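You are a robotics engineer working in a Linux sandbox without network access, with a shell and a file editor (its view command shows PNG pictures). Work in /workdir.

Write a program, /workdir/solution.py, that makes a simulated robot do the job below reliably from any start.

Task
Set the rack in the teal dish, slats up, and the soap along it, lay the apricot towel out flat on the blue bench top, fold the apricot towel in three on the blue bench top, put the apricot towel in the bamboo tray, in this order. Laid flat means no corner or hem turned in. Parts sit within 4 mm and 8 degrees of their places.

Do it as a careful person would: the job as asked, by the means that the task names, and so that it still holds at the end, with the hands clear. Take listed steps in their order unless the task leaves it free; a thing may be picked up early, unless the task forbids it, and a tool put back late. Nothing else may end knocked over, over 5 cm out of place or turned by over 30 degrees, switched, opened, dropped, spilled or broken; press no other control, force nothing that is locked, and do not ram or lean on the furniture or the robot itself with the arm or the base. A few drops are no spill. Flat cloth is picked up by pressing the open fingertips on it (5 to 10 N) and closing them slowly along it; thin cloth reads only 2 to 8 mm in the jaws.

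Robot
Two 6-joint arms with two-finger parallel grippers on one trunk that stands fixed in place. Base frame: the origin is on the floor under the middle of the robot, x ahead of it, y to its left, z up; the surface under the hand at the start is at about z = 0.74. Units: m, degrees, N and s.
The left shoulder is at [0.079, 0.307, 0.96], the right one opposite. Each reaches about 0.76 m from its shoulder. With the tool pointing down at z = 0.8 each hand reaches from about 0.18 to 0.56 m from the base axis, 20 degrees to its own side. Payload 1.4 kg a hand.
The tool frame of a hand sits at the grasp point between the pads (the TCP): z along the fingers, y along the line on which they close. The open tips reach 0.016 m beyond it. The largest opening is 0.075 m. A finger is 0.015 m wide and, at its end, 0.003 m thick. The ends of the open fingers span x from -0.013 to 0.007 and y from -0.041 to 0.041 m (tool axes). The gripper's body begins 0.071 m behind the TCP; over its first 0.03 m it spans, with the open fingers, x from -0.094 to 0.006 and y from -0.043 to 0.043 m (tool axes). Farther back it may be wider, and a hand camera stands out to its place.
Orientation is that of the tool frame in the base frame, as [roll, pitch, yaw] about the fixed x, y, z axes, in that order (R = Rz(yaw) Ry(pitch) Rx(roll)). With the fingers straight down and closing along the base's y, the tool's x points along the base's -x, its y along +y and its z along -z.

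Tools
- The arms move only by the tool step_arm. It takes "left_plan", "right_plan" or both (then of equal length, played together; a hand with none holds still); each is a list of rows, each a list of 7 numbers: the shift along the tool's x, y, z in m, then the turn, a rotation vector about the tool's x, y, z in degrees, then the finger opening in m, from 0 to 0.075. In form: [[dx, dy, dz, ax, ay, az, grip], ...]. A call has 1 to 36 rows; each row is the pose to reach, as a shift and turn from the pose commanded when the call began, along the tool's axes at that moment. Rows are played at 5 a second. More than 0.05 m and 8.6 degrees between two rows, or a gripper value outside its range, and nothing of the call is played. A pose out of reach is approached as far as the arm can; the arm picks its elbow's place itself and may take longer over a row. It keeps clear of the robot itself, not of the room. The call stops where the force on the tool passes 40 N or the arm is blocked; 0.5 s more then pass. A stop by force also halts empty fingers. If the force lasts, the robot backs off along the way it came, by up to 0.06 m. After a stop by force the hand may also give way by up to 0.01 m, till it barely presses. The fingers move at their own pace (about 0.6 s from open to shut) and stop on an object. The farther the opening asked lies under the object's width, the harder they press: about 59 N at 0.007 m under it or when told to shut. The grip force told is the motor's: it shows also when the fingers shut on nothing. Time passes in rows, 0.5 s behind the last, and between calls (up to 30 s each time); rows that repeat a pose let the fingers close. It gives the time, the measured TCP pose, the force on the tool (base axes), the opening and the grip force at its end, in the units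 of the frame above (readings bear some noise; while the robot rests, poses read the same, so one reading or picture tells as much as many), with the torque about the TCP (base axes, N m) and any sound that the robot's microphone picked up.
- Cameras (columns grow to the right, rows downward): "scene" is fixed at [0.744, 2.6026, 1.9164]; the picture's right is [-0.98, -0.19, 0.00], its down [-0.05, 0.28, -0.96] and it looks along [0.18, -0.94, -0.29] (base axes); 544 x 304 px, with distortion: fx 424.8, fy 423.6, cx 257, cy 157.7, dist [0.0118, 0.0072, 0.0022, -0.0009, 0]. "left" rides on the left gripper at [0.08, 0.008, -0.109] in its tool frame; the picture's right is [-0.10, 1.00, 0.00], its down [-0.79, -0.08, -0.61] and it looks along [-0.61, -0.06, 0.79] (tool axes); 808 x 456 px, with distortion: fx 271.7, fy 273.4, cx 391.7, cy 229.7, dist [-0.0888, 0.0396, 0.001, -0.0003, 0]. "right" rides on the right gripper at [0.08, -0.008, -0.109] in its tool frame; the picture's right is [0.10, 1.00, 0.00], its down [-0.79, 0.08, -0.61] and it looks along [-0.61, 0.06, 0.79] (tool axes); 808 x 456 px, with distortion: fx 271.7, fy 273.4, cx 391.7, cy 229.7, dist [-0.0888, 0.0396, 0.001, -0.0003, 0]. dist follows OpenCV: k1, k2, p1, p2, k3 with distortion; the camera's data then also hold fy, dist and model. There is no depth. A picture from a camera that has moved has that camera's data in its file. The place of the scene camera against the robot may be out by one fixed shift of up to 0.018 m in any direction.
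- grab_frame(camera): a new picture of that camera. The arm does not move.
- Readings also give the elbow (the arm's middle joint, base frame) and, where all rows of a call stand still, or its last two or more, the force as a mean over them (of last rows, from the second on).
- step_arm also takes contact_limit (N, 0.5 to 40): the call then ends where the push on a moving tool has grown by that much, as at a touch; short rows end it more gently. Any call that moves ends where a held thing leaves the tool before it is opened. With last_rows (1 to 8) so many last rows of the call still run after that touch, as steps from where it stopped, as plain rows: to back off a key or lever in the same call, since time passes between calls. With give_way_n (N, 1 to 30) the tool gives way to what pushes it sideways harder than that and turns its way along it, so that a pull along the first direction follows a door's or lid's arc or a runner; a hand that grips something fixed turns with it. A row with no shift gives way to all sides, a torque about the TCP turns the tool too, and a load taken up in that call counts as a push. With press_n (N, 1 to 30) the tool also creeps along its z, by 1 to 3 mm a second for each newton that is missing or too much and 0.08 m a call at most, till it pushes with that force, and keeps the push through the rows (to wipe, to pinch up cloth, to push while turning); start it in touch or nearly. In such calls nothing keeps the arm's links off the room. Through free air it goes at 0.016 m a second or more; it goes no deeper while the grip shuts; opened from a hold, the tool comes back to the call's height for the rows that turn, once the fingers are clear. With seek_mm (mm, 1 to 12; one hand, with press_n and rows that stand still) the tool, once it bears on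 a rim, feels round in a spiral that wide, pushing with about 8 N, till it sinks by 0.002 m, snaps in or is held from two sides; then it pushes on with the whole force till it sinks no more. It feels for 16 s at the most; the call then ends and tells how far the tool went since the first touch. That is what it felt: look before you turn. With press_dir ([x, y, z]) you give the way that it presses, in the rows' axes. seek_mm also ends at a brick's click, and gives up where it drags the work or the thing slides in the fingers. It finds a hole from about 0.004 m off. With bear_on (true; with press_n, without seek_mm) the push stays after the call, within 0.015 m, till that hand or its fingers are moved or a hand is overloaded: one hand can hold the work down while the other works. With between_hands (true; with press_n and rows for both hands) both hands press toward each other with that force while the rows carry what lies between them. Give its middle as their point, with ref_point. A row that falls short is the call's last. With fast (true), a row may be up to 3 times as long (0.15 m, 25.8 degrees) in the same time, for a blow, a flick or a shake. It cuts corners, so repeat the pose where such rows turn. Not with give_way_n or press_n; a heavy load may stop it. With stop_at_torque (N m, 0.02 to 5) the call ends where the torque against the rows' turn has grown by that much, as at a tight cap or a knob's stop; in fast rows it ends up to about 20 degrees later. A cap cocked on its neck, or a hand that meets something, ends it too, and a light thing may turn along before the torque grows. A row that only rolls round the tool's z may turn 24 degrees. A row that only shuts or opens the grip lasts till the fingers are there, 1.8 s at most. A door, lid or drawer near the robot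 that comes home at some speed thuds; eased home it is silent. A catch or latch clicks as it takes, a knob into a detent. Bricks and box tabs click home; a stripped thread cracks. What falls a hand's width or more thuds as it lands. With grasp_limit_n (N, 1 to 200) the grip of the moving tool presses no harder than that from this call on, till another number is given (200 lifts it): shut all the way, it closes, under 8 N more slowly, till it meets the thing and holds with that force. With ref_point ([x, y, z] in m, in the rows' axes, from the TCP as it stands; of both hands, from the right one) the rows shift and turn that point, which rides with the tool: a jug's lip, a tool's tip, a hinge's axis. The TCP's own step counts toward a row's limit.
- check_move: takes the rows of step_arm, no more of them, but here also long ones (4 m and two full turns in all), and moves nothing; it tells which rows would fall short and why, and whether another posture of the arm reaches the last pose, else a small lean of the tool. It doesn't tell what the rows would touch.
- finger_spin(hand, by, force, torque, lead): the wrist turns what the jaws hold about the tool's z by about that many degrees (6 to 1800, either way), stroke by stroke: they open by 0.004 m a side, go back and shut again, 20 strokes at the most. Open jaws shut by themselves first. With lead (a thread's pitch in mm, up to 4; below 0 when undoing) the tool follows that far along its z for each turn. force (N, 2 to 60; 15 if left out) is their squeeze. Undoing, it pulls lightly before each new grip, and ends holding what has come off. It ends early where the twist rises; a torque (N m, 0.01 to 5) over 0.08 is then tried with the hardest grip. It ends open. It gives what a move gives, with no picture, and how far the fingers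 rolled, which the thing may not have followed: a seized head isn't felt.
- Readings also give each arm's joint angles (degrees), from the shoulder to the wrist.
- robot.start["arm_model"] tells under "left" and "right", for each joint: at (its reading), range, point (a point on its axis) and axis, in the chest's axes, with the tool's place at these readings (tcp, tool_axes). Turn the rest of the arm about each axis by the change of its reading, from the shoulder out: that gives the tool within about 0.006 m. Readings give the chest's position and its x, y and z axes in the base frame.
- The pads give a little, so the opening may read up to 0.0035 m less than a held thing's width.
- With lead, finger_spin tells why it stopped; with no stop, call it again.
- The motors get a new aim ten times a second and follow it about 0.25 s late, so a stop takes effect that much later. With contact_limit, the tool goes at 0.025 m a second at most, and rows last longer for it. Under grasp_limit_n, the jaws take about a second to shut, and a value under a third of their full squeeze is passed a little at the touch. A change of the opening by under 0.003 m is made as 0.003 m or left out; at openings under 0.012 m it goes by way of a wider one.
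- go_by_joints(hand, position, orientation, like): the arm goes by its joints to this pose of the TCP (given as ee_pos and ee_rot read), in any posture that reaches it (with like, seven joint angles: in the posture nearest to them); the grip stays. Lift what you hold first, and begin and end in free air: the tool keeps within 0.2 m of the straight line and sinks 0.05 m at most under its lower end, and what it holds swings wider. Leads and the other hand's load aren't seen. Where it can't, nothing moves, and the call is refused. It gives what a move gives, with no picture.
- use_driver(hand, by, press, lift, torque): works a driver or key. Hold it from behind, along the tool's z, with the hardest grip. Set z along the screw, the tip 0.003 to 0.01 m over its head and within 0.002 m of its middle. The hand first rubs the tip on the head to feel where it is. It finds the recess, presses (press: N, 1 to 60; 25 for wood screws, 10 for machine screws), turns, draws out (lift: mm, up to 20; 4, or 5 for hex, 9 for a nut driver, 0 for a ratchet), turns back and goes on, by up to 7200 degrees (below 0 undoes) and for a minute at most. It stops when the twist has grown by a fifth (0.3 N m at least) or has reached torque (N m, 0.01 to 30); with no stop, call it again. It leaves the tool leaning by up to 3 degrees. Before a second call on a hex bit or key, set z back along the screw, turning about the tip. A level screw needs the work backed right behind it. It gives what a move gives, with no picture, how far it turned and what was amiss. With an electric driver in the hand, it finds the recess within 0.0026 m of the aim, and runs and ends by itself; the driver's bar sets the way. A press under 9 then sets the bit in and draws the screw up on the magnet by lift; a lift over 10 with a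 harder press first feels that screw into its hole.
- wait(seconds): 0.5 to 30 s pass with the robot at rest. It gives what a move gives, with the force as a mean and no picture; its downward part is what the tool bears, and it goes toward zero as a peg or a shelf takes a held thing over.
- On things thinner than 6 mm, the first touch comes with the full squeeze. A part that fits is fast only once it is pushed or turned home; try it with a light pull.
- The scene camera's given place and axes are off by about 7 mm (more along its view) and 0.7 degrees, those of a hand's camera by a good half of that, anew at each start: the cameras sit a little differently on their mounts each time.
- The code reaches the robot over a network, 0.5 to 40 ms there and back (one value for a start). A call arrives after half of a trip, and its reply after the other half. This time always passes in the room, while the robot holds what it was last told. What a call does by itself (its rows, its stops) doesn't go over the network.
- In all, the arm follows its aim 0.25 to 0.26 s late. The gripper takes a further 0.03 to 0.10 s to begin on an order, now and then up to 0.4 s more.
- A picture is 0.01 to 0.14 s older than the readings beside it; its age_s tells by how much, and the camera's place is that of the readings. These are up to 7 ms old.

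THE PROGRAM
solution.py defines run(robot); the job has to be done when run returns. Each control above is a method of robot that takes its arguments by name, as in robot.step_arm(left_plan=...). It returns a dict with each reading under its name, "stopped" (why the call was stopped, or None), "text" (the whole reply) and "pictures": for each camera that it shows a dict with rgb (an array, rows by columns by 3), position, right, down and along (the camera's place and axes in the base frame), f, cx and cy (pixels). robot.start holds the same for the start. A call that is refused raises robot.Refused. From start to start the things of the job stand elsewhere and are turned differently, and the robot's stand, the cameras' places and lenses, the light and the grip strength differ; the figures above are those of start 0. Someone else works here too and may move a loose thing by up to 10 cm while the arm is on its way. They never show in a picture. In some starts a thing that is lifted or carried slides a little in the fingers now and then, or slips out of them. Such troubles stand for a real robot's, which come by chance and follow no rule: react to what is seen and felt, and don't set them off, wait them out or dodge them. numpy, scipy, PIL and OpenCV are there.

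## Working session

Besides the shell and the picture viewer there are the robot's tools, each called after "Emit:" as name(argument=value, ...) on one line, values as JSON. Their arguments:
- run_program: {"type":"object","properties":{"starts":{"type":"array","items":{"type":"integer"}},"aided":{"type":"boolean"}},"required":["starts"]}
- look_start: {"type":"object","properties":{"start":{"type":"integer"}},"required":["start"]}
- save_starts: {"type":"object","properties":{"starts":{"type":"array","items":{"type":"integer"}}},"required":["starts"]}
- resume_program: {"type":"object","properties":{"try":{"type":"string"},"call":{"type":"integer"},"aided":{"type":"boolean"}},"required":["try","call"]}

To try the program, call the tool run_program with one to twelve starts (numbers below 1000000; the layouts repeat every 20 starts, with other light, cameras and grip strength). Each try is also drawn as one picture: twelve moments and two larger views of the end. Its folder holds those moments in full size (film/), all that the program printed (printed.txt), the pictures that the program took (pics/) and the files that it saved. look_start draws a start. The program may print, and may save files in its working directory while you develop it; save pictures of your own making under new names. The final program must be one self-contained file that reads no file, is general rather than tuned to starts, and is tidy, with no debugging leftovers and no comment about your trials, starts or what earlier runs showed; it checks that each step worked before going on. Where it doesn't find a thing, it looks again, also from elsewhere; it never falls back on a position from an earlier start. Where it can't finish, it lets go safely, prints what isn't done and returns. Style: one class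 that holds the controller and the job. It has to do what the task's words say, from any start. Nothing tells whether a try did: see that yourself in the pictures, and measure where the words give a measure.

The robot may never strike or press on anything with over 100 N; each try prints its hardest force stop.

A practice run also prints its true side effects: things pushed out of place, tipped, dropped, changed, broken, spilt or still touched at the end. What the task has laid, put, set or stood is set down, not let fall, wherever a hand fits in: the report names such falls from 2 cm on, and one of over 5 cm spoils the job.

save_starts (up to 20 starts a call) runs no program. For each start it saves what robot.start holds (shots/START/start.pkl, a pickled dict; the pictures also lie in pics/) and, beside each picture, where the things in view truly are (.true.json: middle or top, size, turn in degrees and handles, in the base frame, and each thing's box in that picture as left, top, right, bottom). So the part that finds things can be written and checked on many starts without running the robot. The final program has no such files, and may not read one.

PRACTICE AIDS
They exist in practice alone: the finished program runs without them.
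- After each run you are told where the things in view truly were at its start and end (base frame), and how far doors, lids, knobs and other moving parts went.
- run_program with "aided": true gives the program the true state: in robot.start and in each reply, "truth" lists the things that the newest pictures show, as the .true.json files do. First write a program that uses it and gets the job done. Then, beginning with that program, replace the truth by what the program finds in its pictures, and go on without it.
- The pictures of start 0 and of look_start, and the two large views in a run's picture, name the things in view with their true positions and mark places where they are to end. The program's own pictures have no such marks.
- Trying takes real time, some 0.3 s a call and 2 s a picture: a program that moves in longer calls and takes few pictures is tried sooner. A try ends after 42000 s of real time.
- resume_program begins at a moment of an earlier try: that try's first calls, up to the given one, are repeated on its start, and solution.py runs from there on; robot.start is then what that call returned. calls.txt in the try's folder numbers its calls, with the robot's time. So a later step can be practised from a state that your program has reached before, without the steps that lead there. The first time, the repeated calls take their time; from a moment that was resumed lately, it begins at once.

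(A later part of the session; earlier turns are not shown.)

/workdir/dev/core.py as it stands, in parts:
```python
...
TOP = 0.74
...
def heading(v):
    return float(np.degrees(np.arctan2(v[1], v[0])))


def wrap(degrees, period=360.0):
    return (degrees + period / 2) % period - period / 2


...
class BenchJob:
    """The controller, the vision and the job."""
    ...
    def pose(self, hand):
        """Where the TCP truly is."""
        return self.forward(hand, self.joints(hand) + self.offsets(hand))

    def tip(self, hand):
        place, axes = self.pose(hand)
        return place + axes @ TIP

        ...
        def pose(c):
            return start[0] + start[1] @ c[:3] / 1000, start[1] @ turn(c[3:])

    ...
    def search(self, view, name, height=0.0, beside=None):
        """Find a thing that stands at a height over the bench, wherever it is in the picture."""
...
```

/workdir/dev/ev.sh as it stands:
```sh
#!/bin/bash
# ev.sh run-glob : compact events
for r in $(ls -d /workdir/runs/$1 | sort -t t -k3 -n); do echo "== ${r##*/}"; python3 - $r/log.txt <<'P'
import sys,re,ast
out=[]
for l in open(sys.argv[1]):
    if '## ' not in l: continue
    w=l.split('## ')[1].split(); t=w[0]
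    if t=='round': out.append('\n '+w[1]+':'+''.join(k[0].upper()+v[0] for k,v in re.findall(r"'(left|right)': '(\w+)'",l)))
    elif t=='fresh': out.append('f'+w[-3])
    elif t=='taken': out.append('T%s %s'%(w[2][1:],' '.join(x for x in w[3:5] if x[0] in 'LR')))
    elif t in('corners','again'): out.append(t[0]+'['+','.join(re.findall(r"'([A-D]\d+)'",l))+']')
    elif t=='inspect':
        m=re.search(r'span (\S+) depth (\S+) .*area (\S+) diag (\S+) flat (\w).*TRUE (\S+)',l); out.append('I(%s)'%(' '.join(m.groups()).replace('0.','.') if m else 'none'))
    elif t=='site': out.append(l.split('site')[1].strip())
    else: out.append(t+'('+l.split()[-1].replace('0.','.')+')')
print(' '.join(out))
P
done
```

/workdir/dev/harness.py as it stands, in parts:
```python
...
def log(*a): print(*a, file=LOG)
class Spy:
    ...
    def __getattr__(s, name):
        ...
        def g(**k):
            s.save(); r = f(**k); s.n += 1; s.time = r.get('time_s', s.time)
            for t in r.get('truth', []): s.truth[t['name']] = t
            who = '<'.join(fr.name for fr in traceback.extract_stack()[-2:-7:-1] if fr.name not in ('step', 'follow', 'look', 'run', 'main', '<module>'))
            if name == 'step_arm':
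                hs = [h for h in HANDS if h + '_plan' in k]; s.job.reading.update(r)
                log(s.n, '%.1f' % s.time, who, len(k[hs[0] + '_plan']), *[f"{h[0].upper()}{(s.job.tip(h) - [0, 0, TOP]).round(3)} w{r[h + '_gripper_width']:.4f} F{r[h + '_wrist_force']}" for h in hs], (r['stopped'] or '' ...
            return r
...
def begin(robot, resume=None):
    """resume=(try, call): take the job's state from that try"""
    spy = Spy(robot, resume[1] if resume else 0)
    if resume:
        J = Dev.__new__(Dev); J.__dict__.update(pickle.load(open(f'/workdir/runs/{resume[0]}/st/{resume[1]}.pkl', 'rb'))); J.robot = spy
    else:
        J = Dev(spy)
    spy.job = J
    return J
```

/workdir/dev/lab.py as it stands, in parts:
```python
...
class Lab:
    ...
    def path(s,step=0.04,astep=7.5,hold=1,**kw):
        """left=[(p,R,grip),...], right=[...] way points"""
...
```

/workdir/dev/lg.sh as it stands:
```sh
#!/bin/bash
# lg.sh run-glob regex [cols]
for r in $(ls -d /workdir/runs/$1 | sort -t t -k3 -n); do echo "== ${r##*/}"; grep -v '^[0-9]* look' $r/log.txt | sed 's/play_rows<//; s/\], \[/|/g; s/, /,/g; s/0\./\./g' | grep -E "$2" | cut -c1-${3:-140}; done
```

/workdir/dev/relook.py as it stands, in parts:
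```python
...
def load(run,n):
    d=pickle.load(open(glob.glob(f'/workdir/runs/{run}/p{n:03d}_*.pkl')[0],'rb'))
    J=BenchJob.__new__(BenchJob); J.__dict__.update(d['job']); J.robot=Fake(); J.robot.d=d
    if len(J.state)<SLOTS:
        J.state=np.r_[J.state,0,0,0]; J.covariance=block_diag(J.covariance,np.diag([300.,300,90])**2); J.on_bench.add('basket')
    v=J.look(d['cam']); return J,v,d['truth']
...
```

```bash
cd /workdir/dev; ./ev.sh '021_start1[467]*' | cut -c1-220
```

```text
== 021_start144
[0.44 0.03 0.74] 
 9: 
 18:Ra fC13 T.307 LC19 RA105 
 37:Lh fA24 T.392 LC3 RA3 spread(.28) flap(.49) c[B8] a[B8] 
 66:Rf fD6 T.455 LD26 RB37 spread(.32) flap(.42) c[A178,D81] 
 87:Rf fD12 T.45 LD36 RB37 spread(.29) flap(.48) c[A5,B201,D82,C10] a[C10] steep(.18) 
 115:LfRf curtain(.2) laid(.83) 
 120: I(.428 .256 .1061 .491 F .9) c[B6,C10] a[C10] c[B3] a[B5] 
 139:LfRf curtain(.21) laid(.34) 
 144:Lf fA69 T.406 LC29 RA66 spread(.22) flap(.47) c[B6] a[B6] a[B7] 
 183:Lf
== 021_start145
[0.53 0.11 0.74] 
 9: 
 18:Ra fC9 fC5 T.316 LC14 RA110 
 43:Lh fA8 T.458 LC10 RA23 spread(.28) flap(.39) c[A4,A90,B6] a[] a[] 
 70:Lh fA7 T.462 LC10 RA16 spread(.28) flap(.38) c[B68,A4] 
 93:Lh fA7 T.447 LC12 RA23 spread(.27) flap(.49) c[] 
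 115:Lh fA7 T.453 LC10 RA25 spread(.31) flap(.49) c[B7,A4,D3] a[] a[] 
 142:Lh 
 147: I(.333 .205 .0572 .311 F .46) c[B5,A34,C110,D8] a[D10] 
 158:Lf fB45 fB5 T.466 LD31 RB24 spread(.23) flap(.56) c[A4] a[] a[A5] steep(.17) 
 196:LfRf
== 021_start146
[0.44 0.04 0.74] 
 9: 
 17:Ra fB9 T.393 LB20 RD88 
 34:Ra fB10 T.399 LB15 RD88 
 52:Lh fD6 fD27 fD9 T.485 LB1 RD20 spread(.24) flap(.55) c[D64,A7] c[A8] a[A11] 
 95:Lf fD75 T.426 LA29 RD38 spread(.29) flap(.36) c[C73] 
 117:Lf fC8 fC8 T.48 LA33 RC21 spread(.23) flap(.48) c[D3,C76,B6] a[D3] steep(.26) 
 154:Lf fC11 T.471 LA30 RC30 spread(.25) flap(.46) c[C10,B6] c[C12,B6] a[B10] 
 186:Lf
== 021_start147
[0.5  0.03 0.74] 
 9: 
 18:Ra fC30 T.322 LC54 RA105 
 37:Lh fA6 T.454 LC58 RA13 spread(.26) flap(.52) c[D3] c[D3,B7] a[D3] 
 68:Lf fB46 fB25 T.47 LD30 RB26 spread(.27) flap(.42) c[A8,B4,C5] a[] a[] 
 101:Lf fB4 fB6 T.479 LD30 RB15 spread(.26) flap(.46) c[A9,B4,B73] a[] a[A9] steep(.2) 
 140:LfRf curtain(.19) laid(.95) 
 145: I(.433 .272 .1130 .505 T 1.0) a[D4] a[A8] askew(.17) trailed(.68) c[C129,C14,B9] a[B10] a[B10] 
 183:Rf
== 021_start168
[0.485 0.01  0.74 ] 
 9: 
 18:Ra fC10 T.299 LC29 RA102 
 37:Lh fA4 T.472 LC24 RA23 spread(.26) flap(.54) c[D3,B5] a[B7] a[B7] steep(.17) 
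 73:LhRf curtain(.22) laid(.39) 
 78: I(.422 .163 .0532 .420 F .46) c[B54,C42] c[C62] 
 91:Ra fC22 T.42 LC32 RA59 
 109:Lh fA4 T.488 LC35 RA17 spread(.26) flap(.56) c[] 
 130:Lh fA2 fA6 T.487 LC35 RA28 spread(.23) flap(.49) c[D6] c[B162,C45,D7] a[D8] 
 168:Lf
== 021_start169
[ 0.44 -0.01  0.74] 
 9: 
 18:Ra fC47 T.35 LD23 RA124 
 37:Lh fA28 T.416 LD21 RA26 spread(.39) flap(.42) c[A7] a[A5] a[] 
 68:Lh 
 75:Lh fA84 T.376 LD20 RB31 spread(.34) flap(.4) c[B63,A70] 
 98:Lh fA5 T.395 LD20 RA30 spread(.36) flap(.46) c[A6,B10] 
 120:Lh 
 123: I(.277 .149 .0360 .280 F .32) c[A5,B78] c[A6,B8,B122] a[A9] 
 136:Rf fC4 T.475 LC26 RA34 spread(.3) flap(.47) c[B9,C171,D4] a[D4] steep(.17) 
 165:LfRf curtain(.19) laid(.95) 
 170: I(.433 .272 .1124 .495 F .99) c[B10,C5] c[A10,B14,C6,D11] a[A9] 
 183:Rf
== 021_start170
[0.47 0.04 0.74] 
 9: 
 18:Ra fC5 T.222 LC27 RA110 
 39:Lh fB115 fA105 fB106 T.388 LC22 RA52 spread(.29) flap(.32) c[A50] 
 73:Lh fA85 T.395 LC26 RA47 spread(.3) flap(.34) c[A61] 
 95:Lh fA44 fA62 T.367 LC21 RB87 
 120:Rh fC33 fC29 fC20 
 151:Rh fC28 T.377 LC11 RB78 spread(.24) flap(.32) c[A4,C13] 
 172:Rh fC3 fC3 T.364 LC20 RB82 
 196:Lh
== 021_start171
[0.52 0.09 0.74] 
 9: 
 18:Ra fC1 T.322 LC19 RA97 
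 37:Lh fA9 T.451 LC17 RA20 spread(.27) flap(.48) c[A11,D3] c[D4] a[D3] 
 69:Lf fB3 T.47 LD21 RB24 spread(.33) flap(.42) c[B5] 
 91:Lf fB3 T.487 LD23 RB19 spread(.26) flap(.46) c[A4,B5] a[] a[A6] steep(.2) 
 123:LfRf curtain(.2) laid(.86) 
 128: I(.434 .265 .1068 .496 F .9) c[A9,B13,C53,D6] a[D4] c[A5,B9,C211,C63] a[A7] 
 147:LfRf curtain(.19) laid(.86) 
 152: I(.442 .269 .1143 .510 T .94) a[D4] a[A7] trailed(.65) c[A7,C13,D5] a[A6] a[A6] 
 189:
```

```bash
cd /workdir/dev; ./lg.sh '021_start122' '.' 170 | sed -n '38,100p'
```

```text
  ## fresh [ .427 -.064  .19 ] A16 104 .049
51 81.1 take_lowest<find_second_corner 9 R[ .445 -.037  .195] w.0749 F[4.1,.0,.0] 
52 87.2 set_grip<take_lowest<find_second_corner<spread_out 4 R[ .444 -.037  .196] w.0036 F[1.8,-.5,.1] 
  ## taken 52 .444 LC37 RA29 [[448,-53,172|473,81,291|507,63,636|553,50,414]] .11
53 91.5 sweep<turn_line<lay_flap 18 L[.442 .248 .336] w.0032 F[1.7,-.1,1.3] R[ .438 -.193  .328] w.0036 F[1.9,-.3,.6] 
  ## spread 53 LC34 RA26 [[445,-218,333|396,-112,197|425,273,354|422,150,140]] .27
54 95.9 sweep<lay_flap<find_second_corner 19 L[.643 .252 .068] w.0032 F[-2.6,-.6,1.8] R[ .641 -.194  .068] w.0036 F[-2.6,-1.3,1.1] 
55 97.4 set_grip<let_go<find_second_corner<spread_out 3 R[ .642 -.194  .068] w.0749 F[-1.6,-1.7,1.0] 
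56 10.0 sweep<let_go<find_second_corner 10 R[ .594 -.275  .161] w.0749 F[1.6,.8,-.9] 
  ## flap 56 LC35 [[605,-228,3|526,-87,5|629,275,93|488,177,3]] .42
57 103.2 views_of<corners_near 13 R[ .388 -.137  .172] w.0749 F[2.0,.3,.5] 
  ## corners [([.527,-.084],14,.064,'B5'),([.486,.179],-22,.1,'D4')]
59 105.8 hover<take_corner 8 R[ .53  -.077  .053] w.0749 F[.5,.2,.9] 
  ## again [([.53,-.082],14,.07,'B8')]
61 107.5 move<pinch 4 R[ .562 -.074  .007] w.0500 F[-5.5,-1.4,.9] 
62 109.6 press<pinch<take_corner<find_second_corner 8 R[ .564 -.073  .005] w.0500 F[2.9,1.3,7.1] 
63 117.1 press<pinch<take_corner<find_second_corner 7 R[ .57  -.071  .005] w.0032 F[-4.2,-2.3,9.7] 
64 118.7 move<pinch 3 R[ .557 -.076  .012] w.0000 F[1.3,1.1,.2] stopped in row 3 (right hand): the held thing left the tool; the commanded pose is now the
65 12.3 set_grip<let_go<take_corner<find_second_corner 3 R[ .557 -.076  .012] w.0749 F[.7,-.2,.7] 
66 122.6 sweep<let_go<take_corner 9 R[ .52  -.094  .109] w.0749 F[4.3,2.8,-.3] 
67 124.0 hover<take_corner 4 R[ .534 -.076  .057] w.0749 F[.7,-.2,.9] 
  ## again []
  ## round 68 {'left': 'hanging','right': None} LC35 [[584,-221,3|529,-78,4|631,276,93|489,178,3]] .41
69 125.5 rise<make_room 3 R[ .533 -.078  .127] w.0749 F[-.9,-1.5,-.5] 
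70 127.2 move<make_room 6 R[ .422 -.239  .224] w.0749 F[2.1,1.2,.5] 
71 132.6 sweep<hang<find_second_corner 24 L[.517 .028 .622] w.0032 F[-3.2,4.8,-5.9] 
72 134.8 move<sight_corner 8 R[.358 .029 .223] w.0749 F[-.8,-3.4,-.3] 
74 136.5 move<sight_corner 5 R[ .406 -.077  .206] w.0749 F[1.2,1.7,.4] 
76 138.2 move<sight_corner 5 R[ .409 -.107  .216] w.0749 F[-1.5,-.4,-.9] 
78 139.7 move<sight_corner 4 R[ .443 -.138  .216] w.0749 F[-.9,-.6,.4] 
80 141.4 move<sight_corner 5 R[ .492 -.149  .22 ] w.0749 F[-.7,.4,-.1] 
82 142.4 take_lowest<find_second_corner 8 R[ .494 -.161  .219] w.0749 F[-6.2,2.2,-2.0]  right hand out of reach,approached as far as the arm can: row 1 (row 1: joint 4 at
  ## fresh [ .461 -.067  .178] A20 100 .038
84 145.0 take_lowest<find_second_corner 9 R[ .473 -.043  .184] w.0749 F[4.2,-.9,-.6] 
85 147.9 set_grip<take_lowest<find_second_corner<spread_out 4 R[ .472 -.044  .183] w.0029 F[1.1,.2,.8] 
  ## taken 85 .447 LC35 RA27 [[473,-52,157|458,14,270|490,50,627|511,56,411]] .1
86 151.9 sweep<turn_line<lay_flap 17 L[.442 .25  .333] w.0032 F[.1,-.9,1.3] R[ .439 -.193  .328] w.0029 F[1.8,-.1,-.3] 
  ## spread 86 LC34 RA23 [[449,-214,328|406,-118,201|426,274,351|423,152,140]] .26
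87 156.3 sweep<lay_flap<find_second_corner 19 L[.638 .253 .063] w.0032 F[-2.3,-.3,.4] R[ .642 -.196  .065] w.0029 F[-4.7,-.8,2.1] 
88 158.3 set_grip<let_go<find_second_corner<spread_out 3 R[ .642 -.196  .064] w.0749 F[-.1,-.6,-.8] 
89 16.8 sweep<let_go<find_second_corner 10 R[ .599 -.276  .162] w.0749 F[2.3,1.6,-.4] 
  ## flap 89 LC35 [[615,-230,3|531,-98,8|625,275,87|482,173,3]] .42
90 164.0 views_of<corners_near 13 R[ .388 -.135  .172] w.0749 F[2.0,.8,-.6] 
  ## corners [([.535,-.093],18,.064,'B10'),([.62,-.221],104,.044,'A10'),([.479,.175],-20,.1,'D4')]
92 166.5 hover<take_corner 8 R[ .539 -.092  .054] w.0749 F[.2,.1,.6] 
  ## again [([.536,-.094],19,.066,'B10')]
94 168.2 move<pinch 4 R[ .569 -.084  .009] w.0500 F[-6.2,-2.3,1.1] 
95 17.4 press<pinch<take_corner<find_second_corner 8 R[ .57  -.083  .005] w.0500 F[2.7,1.2,8.1] 
96 177.9 press<pinch<take_corner<find_second_corner 7 R[ .579 -.08   .005] w.0000 F[1.6,.3,9.9] 
97 179.1 move<pinch 3 R[ .565 -.086  .009] w.0000 F[1.9,1.4,-1.3] 
98 18.6 set_grip<let_go<take_corner<find_second_corner 3 R[ .562 -.087  .011] w.0749 F[-1.0,-.4,-1.0] 
99 182.9 sweep<let_go<take_corner 9 R[ .527 -.112  .11 ] w.0749 F[4.0,2.0,.3] 
100 184.3 hover<take_corner 4 R[ .541 -.088  .059] w.0749 F[-1.0,-.9,1.6] 
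  ## again [([.534,-.078],15,.062,'B12')]
102 186.0 move<pinch 4 R[ .565 -.071  .008] w.0497 F[-7.8,-4.0,1.7] 
103 188.2 press<pinch<take_corner<find_second_corner 8 R[ .566 -.07   .005] w.0497 F[3.0,1.2,6.8] 
104 19.5 press<pinch<take_corner<find_second_corner 7 R[ .571 -.067  .006] w.0000 F[3.9,2.2,6.6] 
105 191.6 move<pinch 3 R[ .557 -.074  .008] w.0000 F[.6,.1,-.5] 
106 193.2 set_grip<let_go<take_corner<find_second_corner 3 R[ .555 -.074  .012] w.0749 F[-1.0,-1.0,-.6] 
107 195.5 sweep<let_go<take_corner 9 R[ .522 -.089  .115] w.0749 F[2.8,.8,-.5] 
  ## round 107 {'left': 'hanging','right': None} LC34 [[593,-223,3|523,-83,9|626,276,87|481,177,3]] .42
108 196.3 rise<make_room 1 R[ .519 -.091  .13 ] w.0749 F[-3.2,-.9,-1.4] 
109 198.1 move<make_room 6 R[ .419 -.238  .228] w.0749 F[2.6,1.0,1.3] 
```

```bash
cd /workdir/dev; cat > /tmp/p1.py <<'E'
import sys,re,glob,pickle,numpy as np
sys.path.insert(0,'/workdir/dev')
import core
from core import *
np.set_printoptions(precision=3,suppress=True,linewidth=200)
def job(r,n):
    J=BenchJob.__new__(BenchJob); J.__dict__.update(pickle.load(open(f'{r}/st/{n}.pkl','rb'))); return J
for g in sys.argv[1:]:
  for r in sorted(glob.glob('/workdir/runs/'+g)):
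    L=open(r+'/log.txt').read().splitlines()
    for i,l in enumerate(L):
        if 'press<pinch<take_corner' in l and re.search(r' (7|8|9) [LR]\[',l) and 'move<pinch' in L[i+1]:
            n=int(l.split()[0]); h='left' if re.search(r' L\[',l) else 'right'
            try: J=job(r,n-1); K=job(r,n)
            except Exception as e: continue
            p,R=J.pose(h); p2,R2=K.pose(h)
            tilt=np.degrees(np.arccos(-R[2,2])); lean=np.degrees(np.arcsin(R[2,1])); lean2=np.degrees(np.arcsin(R2[2,1]))
            t=float(l.split()[1])-float(L[i-1].split()[1])
            w=re.search(r'w(\S+)',l[l.index('['):]).group(1); w2=re.search(r'w(\S+)',L[i+1][L[i+1].index('['):]).group(1)
            ag=[x for x in L[:i] if '## again' in x][-1]
            m=re.search(r"\], (-?\d+), ([\d.]+), '(\w+)'",ag)
            d=R.T@(K.tip(h)-J.tip(h))
            print(r[-8:].replace('start',''),n,h[0],(J.tip(h)-[0,0,TOP]),'tilt %2d lean %4.1f %4.1f'%(tilt,lean,lean2),'mis %3d'%wrap(heading(R[:,1])-90-int(m.group(1)),180),m.group(3),'t %.1f'%t,'d',(d*1e3).round().astype(int),'Fz %.0f %.0f'%(J.reading[h+'_wrist_force'][2],K.reading[h+'_wrist_force'][2]),w[3:],w2[3:],'' if float(w2)>.0012 and float(w2)<.0065 else 'FAIL')
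E
python3 /tmp/p1.py '021_*'
```

```text
120 181 r [ 0.583 -0.121  0.006] tilt 18 lean -0.2 -0.9 mis  -9 B11 t 7.7 d [-9 -2  4] Fz 6 8 051 049 
120 213 l [0.58  0.172 0.004] tilt 15 lean  0.1 -0.4 mis   9 D76 t 8.5 d [-8 -5  3] Fz 7 8 057 054 
121 70 r [ 0.531 -0.054  0.005] tilt 11 lean  0.0  0.6 mis -10 B8 t 3.4 d [-4  2  1] Fz 7 9 000 000 FAIL
121 78 r [ 0.531 -0.045  0.006] tilt 15 lean -0.1  0.1 mis -13 B9 t 7.9 d [-6  2  2] Fz 8 9 053 050 
121 107 l [0.528 0.161 0.   ] tilt  2 lean  0.1 -0.3 mis   8 C5 t 4.3 d [-3 -2  1] Fz 6 8 042 042 
121 124 l [0.478 0.278 0.002] tilt  0 lean -0.3  0.1 mis  15 C13 t 7.3 d [-3  2  1] Fz 6 9 043 043 
121 132 r [ 0.452 -0.084  0.004] tilt  0 lean  0.1  0.5 mis -14 B8 t 7.9 d [-4  2  1] Fz 6 10 045 040 
121 168 l [0.514 0.241 0.001] tilt  0 lean -0.1  0.1 mis   9 D6 t 2.5 d [-2  0  1] Fz 7 8 034 033 
122 63 r [ 0.564 -0.073  0.005] tilt 18 lean  0.4  1.5 mis -12 B8 t 7.5 d [-6  2  2] Fz 7 10 032 000 FAIL
122 96 r [ 0.57  -0.083  0.005] tilt 18 lean  0.6  1.3 mis -11 B10 t 7.5 d [-9  2  3] Fz 8 10 000 000 FAIL
122 104 r [ 0.566 -0.07   0.005] tilt 18 lean -0.2  0.5 mis -13 B12 t 2.3 d [-5  3  1] Fz 7 7 000 000 FAIL
122 135 r [ 0.577 -0.092  0.007] tilt 18 lean  0.0  0.1 mis  -8 B14 t 12.3 d [-6 -1  4] Fz 7 9 068 065 FAIL
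123 67 l [0.497 0.126 0.002] tilt  0 lean -0.0 -0.1 mis   8 D3 t 3.5 d [-1  0  0] Fz 5 9 000 000 FAIL
123 75 l [0.493 0.127 0.002] tilt  0 lean  0.1 -0.3 mis  10 D4 t 2.7 d [-2 -1  1] Fz 6 9 041 041 
123 109 r [ 0.536 -0.07   0.003] tilt 12 lean -0.3  0.2 mis -11 A11 t 5.3 d [-5  2  1] Fz 7 8 048 044 
123 126 l [0.475 0.222 0.002] tilt  0 lean -0.0 -0.3 mis  16 D6 t 3.0 d [-1 -1  1] Fz 6 7 041 041 
123 134 r [ 0.471 -0.151  0.002] tilt  0 lean  0.1  0.8 mis -14 A8 t 3.7 d [-4  3  0] Fz 7 9 048 044 
123 148 l [0.476 0.23  0.002] tilt  0 lean  0.4  0.4 mis   9 D10 t 7.9 d [-1  0  1] Fz 5 9 054 054 
123 154 r [ 0.472 -0.149  0.003] tilt  0 lean  0.4  0.6 mis -14 A7 t 3.7 d [-4  1  1] Fz 5 9 044 044 
123 208 r [ 0.51  -0.117  0.003] tilt  2 lean -0.0  0.4 mis -10 B11 t 7.9 d [-2  1  1] Fz 6 8 048 048 
144 63 r [ 0.437 -0.078  0.002] tilt  0 lean  0.1  0.2 mis -10 B8 t 7.0 d [-3  1  1] Fz 5 10 051 048 
144 113 l [0.495 0.144 0.005] tilt  1 lean  0.3 -0.4 mis  13 C10 t 2.8 d [-2 -3  0] Fz 6 8 042 042 
144 130 l [0.48  0.221 0.005] tilt  0 lean -0.3 -0.1 mis  14 C10 t 3.0 d [-3  0  0] Fz 7 10 046 046 
144 138 r [ 0.469 -0.148  0.002] tilt  0 lean -0.2 -0.4 mis -10 B5 t 7.0 d [-4  0  1] Fz 6 8 051 046 
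144 172 r [ 0.516 -0.099  0.002] tilt  5 lean -0.2 -0.0 mis  -7 B6 t 7.0 d [-4  1  1] Fz 6 8 042 000 FAIL
144 180 r [ 0.512 -0.091  0.002] tilt  6 lean -0.4 -0.1 mis -13 B7 t 7.2 d [-4  2  1] Fz 5 8 048 000 FAIL
145 157 l [0.66  0.228 0.004] tilt 29 lean  0.5  0.8 mis  15 D10 t 2.0 d [-6  0  2] Fz 6 6 031 031 
145 194 r [0.611 0.018 0.008] tilt 36 lean -0.9 -2.0 mis   6 A5 t 2.0 d [-2 -4  1] Fz 6 6 044 042 
146 94 l [0.489 0.146 0.006] tilt  0 lean -0.1 -0.2 mis  11 A11 t 12.3 d [-3 -1  0] Fz 6 9 069 063 
146 150 r [ 0.556 -0.073  0.002] tilt 17 lean  0.2  0.6 mis -10 D3 t 3.1 d [-7  2  2] Fz 6 8 023 023 
146 185 l [0.506 0.174 0.006] tilt  0 lean -0.2 -0.1 mis  11 B10 t 7.1 d [-2 -1  1] Fz 7 10 050 050 
147 67 l [ 0.57   0.155 -0.002] tilt 11 lean  0.1 -0.6 mis  12 D3 t 7.3 d [-4 -3  2] Fz 7 10 040 040 
147 138 r [ 0.567 -0.038  0.007] tilt 21 lean  0.4  1.4 mis  -8 A9 t 2.2 d [-3  2  1] Fz 6 8 053 050 
147 153 l [ 0.532  0.23  -0.003] tilt  0 lean -0.2 -0.2 mis  11 D4 t 7.7 d [-1 -2  1] Fz 4 10 053 053 
147 159 r [ 0.525 -0.145  0.001] tilt  3 lean -0.2 -0.1 mis -16 A8 t 3.7 d [-1  0  0] Fz 6 9 040 040 
147 180 l [0.53  0.021 0.006] tilt 17 lean -2.5 -3.4 mis  10 B10 t 2.5 d [ 3 -2  6] Fz 3 7 000 000 FAIL
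168 63 r [ 0.531 -0.117  0.006] tilt  6 lean  0.2  0.5 mis -12 B7 t 2.6 d [-2  0  1] Fz 6 9 000 000 FAIL
168 71 r [ 0.525 -0.114  0.005] tilt  5 lean  0.1  1.1 mis -14 B7 t 12.1 d [-3  3  1] Fz 7 8 058 036 
168 167 l [0.571 0.113 0.005] tilt 15 lean -0.5 -0.8 mis   8 D8 t 7.9 d [-4 -2  2] Fz 7 8 050 047 
169 63 r [ 0.562 -0.185  0.01 ] tilt  9 lean  0.2 -0.4 mis  -8 A5 t 7.9 d [-4 -3  0] Fz 7 9 088 086 FAIL
169 135 r [ 0.549 -0.187  0.006] tilt  6 lean  0.2 -1.4 mis -14 A9 t 2.7 d [-4 -6  2] Fz 6 7 041 041 
169 163 l [0.501 0.095 0.002] tilt  2 lean  0.2 -0.9 mis  11 D4 t 7.3 d [-3 -5 -3] Fz 5 0 119 036 
169 182 r [ 0.474 -0.198  0.005] tilt  0 lean  0.1  0.0 mis -10 A9 t 12.1 d [-2 -1  0] Fz 6 9 067 061 
171 68 l [0.548 0.206 0.001] tilt  5 lean -0.2 -0.7 mis  11 D3 t 7.9 d [-3 -1  1] Fz 7 9 046 046 
171 121 r [0.588 0.016 0.006] tilt 32 lean  1.2  2.0 mis  -9 A6 t 1.9 d [-2  2  2] Fz 6 8 056 056 
171 138 l [0.552 0.281 0.001] tilt  3 lean -0.1  0.1 mis  15 D4 t 7.9 d [-2  0  1] Fz 5 9 056 053 
171 146 r [ 0.561 -0.099  0.002] tilt 15 lean -0.1 -0.2 mis -11 A7 t 2.7 d [-5  0  2] Fz 7 8 043 043 
171 161 l [0.548 0.293 0.002] tilt  3 lean  0.2  0.2 mis  15 D4 t 7.5 d [-2  1  1] Fz 5 9 040 040 
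171 167 r [ 0.543 -0.089  0.002] tilt 12 lean -0.4  0.5 mis -15 A7 t 7.9 d [-4  5  2] Fz 6 9 056 056 
```

```bash
cd /workdir/dev; python3 /tmp/p1.py '020_*' | cut -c1-150; diff <(sed -n '/def press/,/def has_cloth/p' old/part4_cloth.py) <(sed -n '/def press/,/def has_cloth/p' part4_cloth.py); diff <(sed -n '/def corner_pose/,/def corners_near/p' old/part6_spread.py) <(sed -n '/def corner_pose/,/def corners_near/p' part6_spread.py)
```

```text
102 99 r [ 0.515 -0.074  0.005] tilt  9 lean  0.2  0.7 mis  -7 C6 t 7.9 d [-3  1  1] Fz 8 9 056 053 
102 116 l [0.704 0.21  0.007] tilt 45 lean  1.3  2.0 mis  22 B9 t 1.9 d [ 1 -2  0] Fz 6 7 045 045 
102 124 r [ 0.5   -0.106  0.005] tilt  0 lean  0.1  0.2 mis  -9 D6 t 7.0 d [-2  0  1] Fz 6 9 045 042 
103 67 r [ 0.533 -0.126  0.004] tilt  5 lean  0.0  0.3 mis -14 C4 t 6.9 d [-2  0  1] Fz 5 9 059 056 
103 84 l [0.619 0.234 0.007] tilt 31 lean -0.0  0.3 mis  23 A7 t 1.9 d [ 0 -1  0] Fz 7 9 063 063 
103 92 r [ 0.496 -0.126  0.006] tilt  0 lean -0.2  0.3 mis  -9 D6 t 7.9 d [-3  1  1] Fz 6 8 037 000 FAIL
103 100 r [ 0.496 -0.124  0.007] tilt  0 lean  0.2  0.8 mis -14 D6 t 7.9 d [-2  2  1] Fz 6 9 052 000 FAIL
103 136 r [ 0.582 -0.12   0.007] tilt 18 lean  0.3  0.0 mis -10 D8 t 7.8 d [-7 -1  3] Fz 8 8 033 000 FAIL
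103 144 r [ 0.578 -0.112  0.008] tilt 18 lean  0.2  0.0 mis -10 D8 t 6.9 d [-6  0  3] Fz 8 9 052 052 
106 59 r [ 0.532 -0.07  -0.   ] tilt 12 lean  0.2  2.2 mis -12 C3 t 3.0 d [-3  7  2] Fz 5 7 086 085 FAIL
106 67 r [ 0.537 -0.045  0.001] tilt 16 lean  0.4  1.5 mis  -8 C3 t 2.8 d [-4  8  0] Fz 5 8 094 088 FAIL
106 170 r [ 0.515 -0.095 -0.005] tilt  5 lean -0.4  0.1 mis -10 C7 t 3.7 d [-3  2  1] Fz 3 6 043 043 
111 79 l [0.631 0.239 0.006] tilt 24 lean  0.0 -0.1 mis  13 B5 t 2.0 d [-3 -2  2] Fz 6 7 044 043 
117 85 l [0.531 0.164 0.004] tilt  2 lean -0.1 -1.2 mis  13 D3 t 4.3 d [-4 -3  2] Fz 6 7 036 036 
117 102 l [0.498 0.25  0.003] tilt  0 lean  0.1  1.1 mis  10 C7 t 4.0 d [-2  4  1] Fz 6 8 044 042 
117 110 r [ 0.463 -0.125  0.003] tilt  0 lean  0.1  0.3 mis -13 B3 t 7.8 d [-5  2  1] Fz 6 9 047 044 
117 128 r [ 0.475 -0.152  0.003] tilt  0 lean  0.1 -0.3 mis -12 B3 t 8.0 d [-3 -1  1] Fz 6 9 053 047 
117 161 l [0.494 0.155 0.002] tilt  0 lean  0.2 -0.6 mis   8 C8 t 8.3 d [-4 -2  1] Fz 6 10 044 042 
_80 82 l [0.477 0.147 0.003] tilt  0 lean -0.1 -0.8 mis  13 A3 t 8.4 d [-4 -1  1] Fz 6 9 055 053 
_80 99 l [0.52  0.189 0.003] tilt  0 lean  0.2  0.4 mis  12 B3 t 8.3 d [-3 -1  1] Fz 5 9 053 051 
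_80 107 r [ 0.671 -0.151  0.008] tilt 36 lean -0.9 -1.2 mis -13 D9 t 2.5 d [0 1 1] Fz 7 6 046 046 
_80 123 l [0.476 0.216 0.002] tilt  0 lean -0.2 -0.1 mis  14 B4 t 8.8 d [-3 -2  0] Fz 8 10 047 046 
_80 131 r [ 0.493 -0.192  0.004] tilt  0 lean  0.1  0.2 mis -14 D4 t 2.9 d [-2  0  0] Fz 6 9 042 042 
_80 150 r [ 0.489 -0.176  0.003] tilt  0 lean  0.4  0.2 mis -15 D5 t 4.2 d [-4  1  0] Fz 6 8 042 042 
_81 115 l [0.477 0.178 0.002] tilt  0 lean -0.2 -0.2 mis   9 A4 t 3.0 d [-2  0  0] Fz 7 9 042 040 
_81 132 l [0.505 0.213 0.002] tilt  0 lean -0.3 -0.4 mis  14 B3 t 7.2 d [-2  0  1] Fz 7 9 055 052 
_81 142 r [ 0.713 -0.102  0.011] tilt 49 lean  1.2  2.1 mis -34 D7 t 2.0 d [-2  3  0] Fz 8 5 040 038 
_81 158 l [0.461 0.271 0.002] tilt  0 lean -0.3  0.1 mis  10 B3 t 3.6 d [-1  1  0] Fz 7 11 043 042 
_81 166 r [ 0.474 -0.127  0.004] tilt  0 lean  0.1  0.0 mis -10 D4 t 6.9 d [-1  0  0] Fz 7 9 049 049 
_85 118 l [0.609 0.225 0.001] tilt 18 lean  0.0 -0.5 mis  13 D5 t 7.9 d [-9 -2  3] Fz 6 9 045 045 
_93 110 r [ 0.587 -0.055  0.005] tilt 25 lean  0.1  0.0 mis -11 B7 t 1.9 d [-3 -2  2] Fz 6 8 032 030 
_93 127 l [0.564 0.243 0.002] tilt  6 lean -0.2  0.3 mis  11 D4 t 8.1 d [-1  1  1] Fz 7 10 047 047 
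_96 79 l [0.624 0.235 0.004] tilt 21 lean  0.5  0.3 mis  10 D6 t 2.7 d [-4 -1  2] Fz 7 9 037 033 
_96 98 r [ 0.544 -0.087  0.005] tilt 12 lean -0.2 -1.0 mis -11 B7 t 2.7 d [-5 -3  1] Fz 7 8 000 000 FAIL
_96 106 r [ 0.543 -0.092  0.004] tilt 12 lean -0.2 -0.4 mis -12 B5 t 8.2 d [-6  0  2] Fz 7 9 052 052 
_96 133 l [0.578 0.195 0.002] tilt 12 lean -0.2 -1.8 mis  13 C7 t 11.9 d [-8 -5  2] Fz 7 9 052 052 
13,160c13
<     def take_corner(self, hand, near, within):
<         """Pinch up a corner that lies flat within some distance of a point; tells whether the hand has it."""
<         corners = self.corners_in(self.chart(self.views_of({hand: near})))
<         self.note("corners", corners)
<         corners = [c for c in corners if np.linalg.norm(c[0] - near) < within and abs(c[1]) < 100 and self.corner_pose(hand, c)]
<         for corner in (2 * sorted(corners, key=lambda c: np.linalg.norm(c[0] - near) - c[2]))[:2]:
<             again = [c for c in self.corners_in(self.hover(hand, *self.corner_pose(hand, corner)))
<                      if np.linalg.norm(c[0] - corner[0]) < 0.03]
<             self.note("again", again)
<             pose = self.corner_pose(hand, again[0]) if again else None
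<             if pose is None:
<                 continue
<             if self.pinch(hand, *pose) and self.width(hand) < 0.0065:
<                 self.hold[hand] = "flat"
<                 self.grip_turn[hand] = wrap(heading(pose[1][:, 1]) - 90 - again[0][1])
<                 return True
<             self.let_go([hand])
<         return False
< 
<     def take_anywhere(self, towel):
<         """Pinch the towel up wherever a hand gets at it."""
<         depth = cv2.distanceTransform(towel.chart.cloth, cv2.DIST_L2, 3) * CELL
<         cells = np.argwhere(depth[::5, ::5] > min(0.028, 0.7 * depth.max())) * 5
<         points = np.c_[towel.chart.origin + cells * CELL, np.full(len(cells), TOP)]
<         outline = towel.chart.outlines[0].astype(np.float32)
<         points = [p for p in points if cv2.pointPolygonTest(outline, (p[0], p[1]), False) > 0 and self.distance("dish", p) > 0.045
<                   and min(abs(self.distance(name, p)) for name in ("tray", "basket")) > 0.035]
<         options = sorted(((np.linalg.norm((p - SHOULDER[hand])[:2]), hand, p) for p in points for hand in HANDS), key=lambda o: o[0])
<         for _, hand, point in options[:60:12]:
<             pose = self.pinch_pose(hand, point)
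<             if pose is None:
<                 continue
<             self.park([OTHER[hand]])
<             self.hover(hand, pose[0] + [0, 0, 0.03], pose[1])
<             if self.pinch(hand, *pose, 0.055, pile=0.035):
<                 self.hold[hand] = "anywhere"
<                 return
<             self.let_go([hand])
< 
<     def take_hold(self, towel):
<         """Pinch up both near corners of a towel that lies on the bench, else one of them, else any part of it."""
<         near = {hand: towel.corners[-1, SIDE[hand]] for hand in HANDS}
<         long_edge = abs(np.linalg.norm(near["left"] - near["right"]) - TOWEL[0]) < 0.04
<         for hand in HANDS:
<             if towel.area > 0.045 and (long_edge or not any(self.hold.values())):
<                 self.take_corner(hand, near[hand], 0.04)
<         if not any(self.hold.values()):
<             self.take_anywhere(towel)
< 
<     def edge_attitude(self, hand, site):
<         """How a hand is turned while it has a corner of a long edge."""
<         if self.hold[hand] == "hanging":
<             return 50, SIDEWAYS[hand], 0
<         radial = heading(site + [0, 0.2 * SIDE[hand], 0] - SHOULDER[hand])
<         return 0, np.clip(self.grip_turn[hand] - 45 * SIDE[hand] - radial, -35, 35), 0
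< 
<     def lay_down(self):
<         """Let the towel hang by both corners of a long edge, lay it down and let go.
< 
<         By corners that were pinched up flat, it is drawn toward the robot and comes to lie flat.
<         Else it is drawn away, so that its free corners lie flat within reach.
<         """
<         site, half = self.site(), TOWEL[0] / 2 - 0.025
<         attitudes = {hand: self.edge_attitude(hand, site) for hand in HANDS}
< 
<         def ends(ahead, height):
<             return {hand: at(site + [ahead, half * SIDE[hand], 0], height) for hand in HANDS}
< 
<         self.turn_line(ends(0.13, 0.34), attitudes)
<         self.note("curtain")
<         if "hanging" in self.hold.values():
<             steps = (0.0, 0.31), (0.0, 0.27), (0.03, 0.21), (0.12, 0.11), (min(0.23, self.farthest(site, half, 0.71)), 0.055)
<         else:
<             far = min(0.31, self.farthest(site, half, 0.765))
<             steps = (far, 0.31), (far, 0.27), (far - 0.03, 0.21), (far - 0.17, 0.06), (0.055, 0.035), (0.025, 0.03), (0.025, 0.012)
<         if all(self.has_cloth(hand) for hand in HANDS):
<             for part in (steps[:1], steps[1:]):
<                 self.sweep({hand: [ends(*step)[hand] for step in part] for hand in HANDS}, attitudes, 0.11)
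<             self.note("laid")
<             self.let_go(HANDS, 0.05)
< 
<     def find_second_corner(self, holder, misses):
<         """One step from a hold with one hand toward both corners of a long edge; tells whether it got on."""
<         taker = OTHER[holder]
<         self.hang(holder, (0, 30, -30)[misses % 3] * SIDE[holder])
<         if not (self.has_cloth(holder) and self.take_lowest(taker)):
<             return False
<         self.note("taken", round(self.apart(), 3))
<         if self.hold[holder] == "anywhere" or self.apart() < 0.43:
<             self.hand_over(taker)
<             return True
<         self.lay_flap()
<         if not all(self.has_cloth(hand) for hand in HANDS):
<             return False
<         if misses % 2 and self.hold[holder] != "flat":
<             holder, taker = taker, holder
<         self.let_go([taker])
<         self.note("flap")
<         site = self.site()
<         if not self.take_corner(taker, site + [0.02, 0.13 * SIDE[taker], 0], 0.1):
<             return False
<         # The other flap may lie over the edge between the hands: it falls off when that edge is steep.
<         low = at((site[0] + 0.1, self.tip(taker)[1]), 0.07)
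<         self.turn_line({taker: low, holder: low + [0.02, 0.14 * SIDE[holder], 0.35]},
<                        {hand: self.edge_attitude(hand, site) for hand in HANDS})
<         self.note("steep")
<         return True
< 
<     def find_towel(self):
<         """Measure the towel where it is laid out; look over the whole bench if it isn't there."""
<         towel = self.inspect(self.site() + [TOWEL[1] / 2, 0, 0])
<         if towel is None or towel.area < 0.012:
<             towel = self.measure(self.chart(list(self.lookouts("right"))))
<         if towel is None:
<             raise RuntimeError("the towel is not to be seen")
<         return towel
< 
<     def lies_flat(self, towel):
<         """Whether the whole towel shows, with no corner or hem turned in, on the bare bench top."""
<         clear = all(self.distance(name, np.array(list(towel.corners.values()))).min() > -0.003 for name in STANDING)
<         return (clear and towel.area > 0.93 * TOWEL[0] * TOWEL[1] and towel.diagonal > np.hypot(*TOWEL) - 0.022
<                 and towel.span > TOWEL[0] - 0.022 and towel.depth > TOWEL[1] - 0.014)
< 
<     def spread_out(self):
<         """Lay the towel out flat, from wherever it is; gives its measures."""
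<         misses = 0
<         for _ in range(self.ROUNDS):
<             for hand in HANDS:
<                 if self.hold[hand] and not self.has_cloth(hand):
<                     self.let_go([hand])
<             holders = [hand for hand in HANDS if self.hold[hand]]
<             self.note("round", self.hold)
<             if len(holders) == 2:
<                 self.lay_down()
<             elif holders and misses < 4:
<                 misses = 0 if self.find_second_corner(holders[0], misses) else misses + 1
<             elif holders:
<                 self.set_down(holders[0])
<                 misses = 0
<             elif "basket" in self.on_bench:
<                 self.take_from_basket()
<                 self.on_bench.discard("basket")
<             else:
<                 towel = self.find_towel()
<                 if self.lies_flat(towel):
<                     return towel
<                 self.take_hold(towel)
<         raise RuntimeError("the towel would not lie flat")
---
>     def corners_near(self, hand, point):
```

```bash
cd /workdir/dev; ./lg.sh '021_start147' '.' 200 | sed -n '/askew/,$p'; ./lg.sh '021_start123' '.' 200 | sed -n '/askew/,/round/p' | tail -16;  ./lg.sh '021_start171' '.' 200 | sed -n '/trailed/,/round/p' | cut -c1-200
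```

```text
  ## askew 161 LD29 RA34 [[519,109,317|520,115,120|782,449,133|747,425,293]] .17
162 301.5 sweep<take_short_edge<towel_job 23 L[.768 .251 .104] w.0050 F[-3.9,.6,.1] R[ .644 -.094  .064] w.0036 F[-2.9,.2,-.3] 
163 303.0 set_grip<let_go<take_short_edge<towel_job 3 L[.77  .251 .106] w.0505 F[-6.2,.9,-.6] 
164 305.3 sweep<let_go<take_short_edge 9 L[.718 .301 .178] w.0505 F[4.9,-.9,.4] 
  ## trailed 164 RA38 [[626,-130,66|481,12,5|773,348,8|745,274,8]] .68
165 307.7 views_of<corners_near 9 L[.459 .105 .171] w.0749 F[.9,-.3,-.5] 
  ## corners [([.88,.274],-172,.05,'C129'),([.777,.358],-97,.05,'C14'),([.484,.017],13,.1,'B9')]
167 309.9 hover<take_corner 10 L[.492 .029 .105] w.0749 F[-4.7,3.7,-1.2]  left hand out of reach,approached as far as the arm can: row 7 (row 7: the arm would meet the other arm; short by .016 m and 6
  ## again [([.486,.019],12,.1,'B10')]
169 311.2 move<pinch 7 L[.497 .029 .088] w.0502 F[-3.0,1.7,-.6]  left hand out of reach,approached as far as the arm can: row 2 (row 2: the arm would meet the other arm; short by .014 m and 1.0 degree
170 311.9 press<pinch<take_corner<take_short_edge 8 L[.497 .029 .088] w.0502 F[-2.6,2.3,.7]  left hand out of reach,approached as far as the arm can: row 1 (row 1: the arm would meet the robot's body;
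171 312.6 press<pinch<take_corner<take_short_edge 8 L[.497 .028 .088] w.0502 F[-2.4,1.8,.3]  left hand out of reach,approached as far as the arm can: row 1 (row 1: the arm would meet the robot's body;
172 314.7 press<pinch<take_corner<take_short_edge 8 L[.5   .026 .067] w.0502 F[-.4,1.4,.5] 
173 316.0 set_grip<let_go<take_corner<take_short_edge 3 L[.499 .027 .065] w.0749 F[-.4,.5,.8] 
174 316.7 sweep<let_go<take_corner 9 L[.499 .026 .064] w.0749 F[3.9,-3.1,1.6]  left hand out of reach,approached as far as the arm can: row 1 (row 1: the arm would meet the other arm; short by .007 m 
175 317.5 rise<hover 1 L[.499 .026 .064] w.0749 F[1.4,-1.2,.2]  left hand out of reach,approached as far as the arm can: row 1 (row 1: the arm would meet the other arm; short by .024 m and 1.0 degrees
176 318.2 hover<take_corner 4 L[.499 .026 .064] w.0749 F[.8,-1.9,1.2]  left hand out of reach,approached as far as the arm can: row 1 (row 1: the arm would meet the other arm; short by .024 m and 6.0 
  ## again [([.484,.02],11,.1,'B10')]
178 319.9 move<pinch 4 L[.521 .028 .016] w.0502 F[-7.2,3.9,.4] 
179 322.2 press<pinch<take_corner<take_short_edge 8 L[.53  .021 .006] w.0502 F[-.3,.4,3.1] 
180 324.7 press<pinch<take_corner<take_short_edge 7 L[ .531  .019 -.001] w.0000 F[2.5,-.6,7.3] 
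181 325.8 move<pinch 3 L[.514 .029 .005] w.0000 F[-3.9,3.5,-1.2] 
182 327.3 set_grip<let_go<take_corner<take_short_edge 3 L[.514 .028 .01 ] w.0749 F[-2.7,1.5,-.2] 
183 328.4 sweep<let_go<take_corner 9 L[.513 .02  .022] w.0749 F[-.8,.2,-1.1]  left hand out of reach,approached as far as the arm can: row 3 (row 3: the arm would meet the other arm; short by .007 m a
  ## round 183 {'left': None,'right': 'flat'} RA40 [[621,-139,60|463,8,5|766,338,8|738,264,8]] .7
162 301.1 hover<take_corner 12 L[.45  .027 .111] w.0751 F[-4.3,4.3,-.7]  left hand out of reach,approached as far as the arm can: row 7 (row 7: the arm would meet the other arm; short by .006 m and 3.
  ## again [([.455,.001],14,.1,'B10')]
164 302.6 move<pinch 8 L[.451 .026 .111] w.0500 F[-.8,.3,1.1]  left hand out of reach,approached as far as the arm can: row 1 (row 1: the arm would meet the other arm; short by .019 m and 2.0 degrees)
165 304.7 press<pinch<take_corner<take_short_edge 8 L[.451 .026 .089] w.0500 F[.2,.7,1.0] 
166 306.8 press<pinch<take_corner<take_short_edge 8 L[.451 .025 .064] w.0500 F[-.2,.4,1.6] 
167 308.1 set_grip<let_go<take_corner<take_short_edge 3 L[.449 .026 .06 ] w.0751 F[.0,.7,.4] 
168 309.2 sweep<let_go<take_corner 9 L[.445 .018 .074] w.0751 F[-.2,1.3,-1.1]  left hand out of reach,approached as far as the arm can: row 3 (row 3: the arm would meet the other arm; short by .006 m 
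169 31.0 rise<hover 1 L[.445 .018 .074] w.0751 F[.4,.2,-1.2]  left hand out of reach,approached as far as the arm can: row 1 (row 1: the arm would meet the other arm; short by .014 m and 1.0 degrees)
170 31.7 hover<take_corner 6 L[.445 .018 .074] w.0751 F[.3,-.1,-.5]  left hand out of reach,approached as far as the arm can: row 1 (row 1: the arm would meet the other arm; short by .009 m and 7.0 de
  ## again [([.457,.001],14,.1,'B11')]
172 311.7 move<pinch 6 L[.445 .017 .075] w.0500 F[-.9,1.0,-1.0]  left hand out of reach,approached as far as the arm can: row 1 (row 1: the arm would meet the other arm; short by .017 m and 2.0 degree
173 313.9 press<pinch<take_corner<take_short_edge 8 L[.448 .014 .062] w.0500 F[1.8,-.5,1.1] 
174 316.0 press<pinch<take_corner<take_short_edge 8 L[.449 .014 .038] w.0500 F[-.3,-.9,.5] 
175 317.4 set_grip<let_go<take_corner<take_short_edge 3 L[.448 .014 .036] w.0751 F[.6,-.4,.3] 
176 318.7 sweep<let_go<take_corner 9 L[.442 .007 .051] w.0751 F[-.2,-.6,-1.8]  left hand out of reach,approached as far as the arm can: row 4 (row 4: the arm would meet the other arm; short by .019 m 
  ## round 176 {'left': None,'right': 'flat'} RA36 [[597,-132,74|451,-3,10|725,347,12|677,285,10]] .66
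  ## trailed 171 [[515,113,3|622,-1,3|912,339,3|744,461,3]] .65
172 328.9 views_of<corners_near 10 L[.466 .184 .172] w.0749 F[2.6,-.4,.3] 
  ## corners [([.517,.118],10,.068,'A7'),([.913,.352],-168,.07,'C13'),([.742,.465],-63,.048,'D5')]
174 33.4 hover<take_corner 10 L[.469 .167 .157] w.0749 F[-6.8,2.3,3.3]  left hand out of reach,approached as far as the arm can: row 3 (row 3: the arm would meet the other arm; short by .021 m and 7.0
  ## again [([.517,.117],12,.074,'A6')]
176 331.9 move<pinch 12 L[.471 .164 .156] w.0498 F[-6.3,2.0,3.2]  left hand out of reach,approached as far as the arm can: row 1 (row 1: the arm would meet the other arm; short by .018 m and 3.0 degre
177 332.7 press<pinch<take_corner<take_short_edge 8 L[.471 .164 .156] w.0498 F[-5.5,.9,3.5]  left hand out of reach,approached as far as the arm can: row 1 (row 1: the arm would meet the robot's body;
178 333.4 press<pinch<take_corner<take_short_edge 8 L[.471 .164 .156] w.0498 F[-4.9,1.6,4.3]  left hand out of reach,approached as far as the arm can: row 1 (row 1: the arm would meet the robot's body
179 334.1 press<pinch<take_corner<take_short_edge 8 L[.471 .164 .156] w.0498 F[-3.9,1.2,5.3]  left hand out of reach,approached as far as the arm can: row 1 (row 1: the arm would meet the robot's body
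180 335.4 set_grip<let_go<take_corner<take_short_edge 3 L[.472 .171 .154] w.0746 F[-2.7,2.7,4.1] 
181 336.7 sweep<let_go<take_corner 9 L[.465 .177 .173] w.0746 F[-.9,1.0,.1]  left hand out of reach,approached as far as the arm can: row 4 (row 4: the arm would meet the other arm; short by .006 m an
182 337.7 hover<take_corner 8 L[.471 .166 .172] w.0746 F[-7.1,5.1,1.6]  left hand out of reach,approached as far as the arm can: row 2 (row 2: the arm would meet the other arm; short by .022 m and 6.0
  ## again [([.517,.117],12,.068,'A6')]
184 339.2 move<pinch 13 L[.47  .16  .172] w.0505 F[-5.7,2.2,3.3]  left hand out of reach,approached as far as the arm can: row 1 (row 1: the arm would meet the other arm; short by .019 m and 2.0 degre
185 339.9 press<pinch<take_corner<take_short_edge 8 L[.47  .16  .172] w.0505 F[-6.2,1.8,3.1]  left hand out of reach,approached as far as the arm can: row 1 (row 1: the arm would meet the robot's body
186 34.6 press<pinch<take_corner<take_short_edge 8 L[.47  .16  .172] w.0505 F[-5.7,1.5,3.3]  left hand out of reach,approached as far as the arm can: row 1 (row 1: the arm would meet the robot's body;
187 341.3 press<pinch<take_corner<take_short_edge 8 L[.47  .16  .172] w.0505 F[-5.8,1.4,3.0]  left hand out of reach,approached as far as the arm can: row 1 (row 1: the arm would meet the robot's body
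188 342.6 set_grip<let_go<take_corner<take_short_edge 3 L[.471 .166 .172] w.0749 F[-5.9,2.9,1.7] 
189 343.8 sweep<let_go<take_corner 9 L[.469 .168 .176] w.0746 F[-3.2,3.9,-.1]  left hand out of reach,approached as far as the arm can: row 3 (row 3: the arm would meet the other arm; short by .009 m 
  ## round 189 {'left': None,'right': None} [[514,112,3|621,-2,3|911,338,3|743,460,3]] .65
```

```bash
cd /workdir/dev; cat sh.py | head -30; python3 sh.py 3 600 '021_start147:165~182' '021_start123:160~175' '021_start171:170~189'
```

```text
import sys,glob,pickle,os
from PIL import Image,ImageDraw
# sh.py cols width run:idx,idx ...   (idx: python index into the run's pictures, or pNN)
cols=int(sys.argv[1]); w=int(sys.argv[2]); fs=[]
for a in sys.argv[3:]:
    r,ix=a.split(':')
    for d in sorted(glob.glob(f'/workdir/runs/{r}'),key=lambda d:int(d.split('start')[-1])):
        P=sorted(glob.glob(d+'/p*.pkl'))
        for i in ix.split(','):
            if '~' in i: lo,hi=i.split('~'); fs+=[p for p in P if int(lo)<=int(os.path.basename(p)[1:4])<=int(hi or 999)]
            elif i[0]=='p': fs+=glob.glob(f'{d}/p{int(i[1:]):03d}_*.pkl')
            else: fs.append(P[int(i)])
h=w*456//808
im=Image.new('RGB',(w*cols,h*((len(fs)+cols-1)//cols)))
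for i,f in enumerate(fs):
    a=Image.fromarray(pickle.load(open(f,'rb'))['pic']['rgb']).resize((w,h),Image.LANCZOS).rotate(180)
    ImageDraw.Draw(a).text((3,3),f.split('start')[-1][:-4],fill=(255,255,0)); im.paste(a,(w*(i%cols),h*(i//cols)))
im.save('/tmp/z.png')
```

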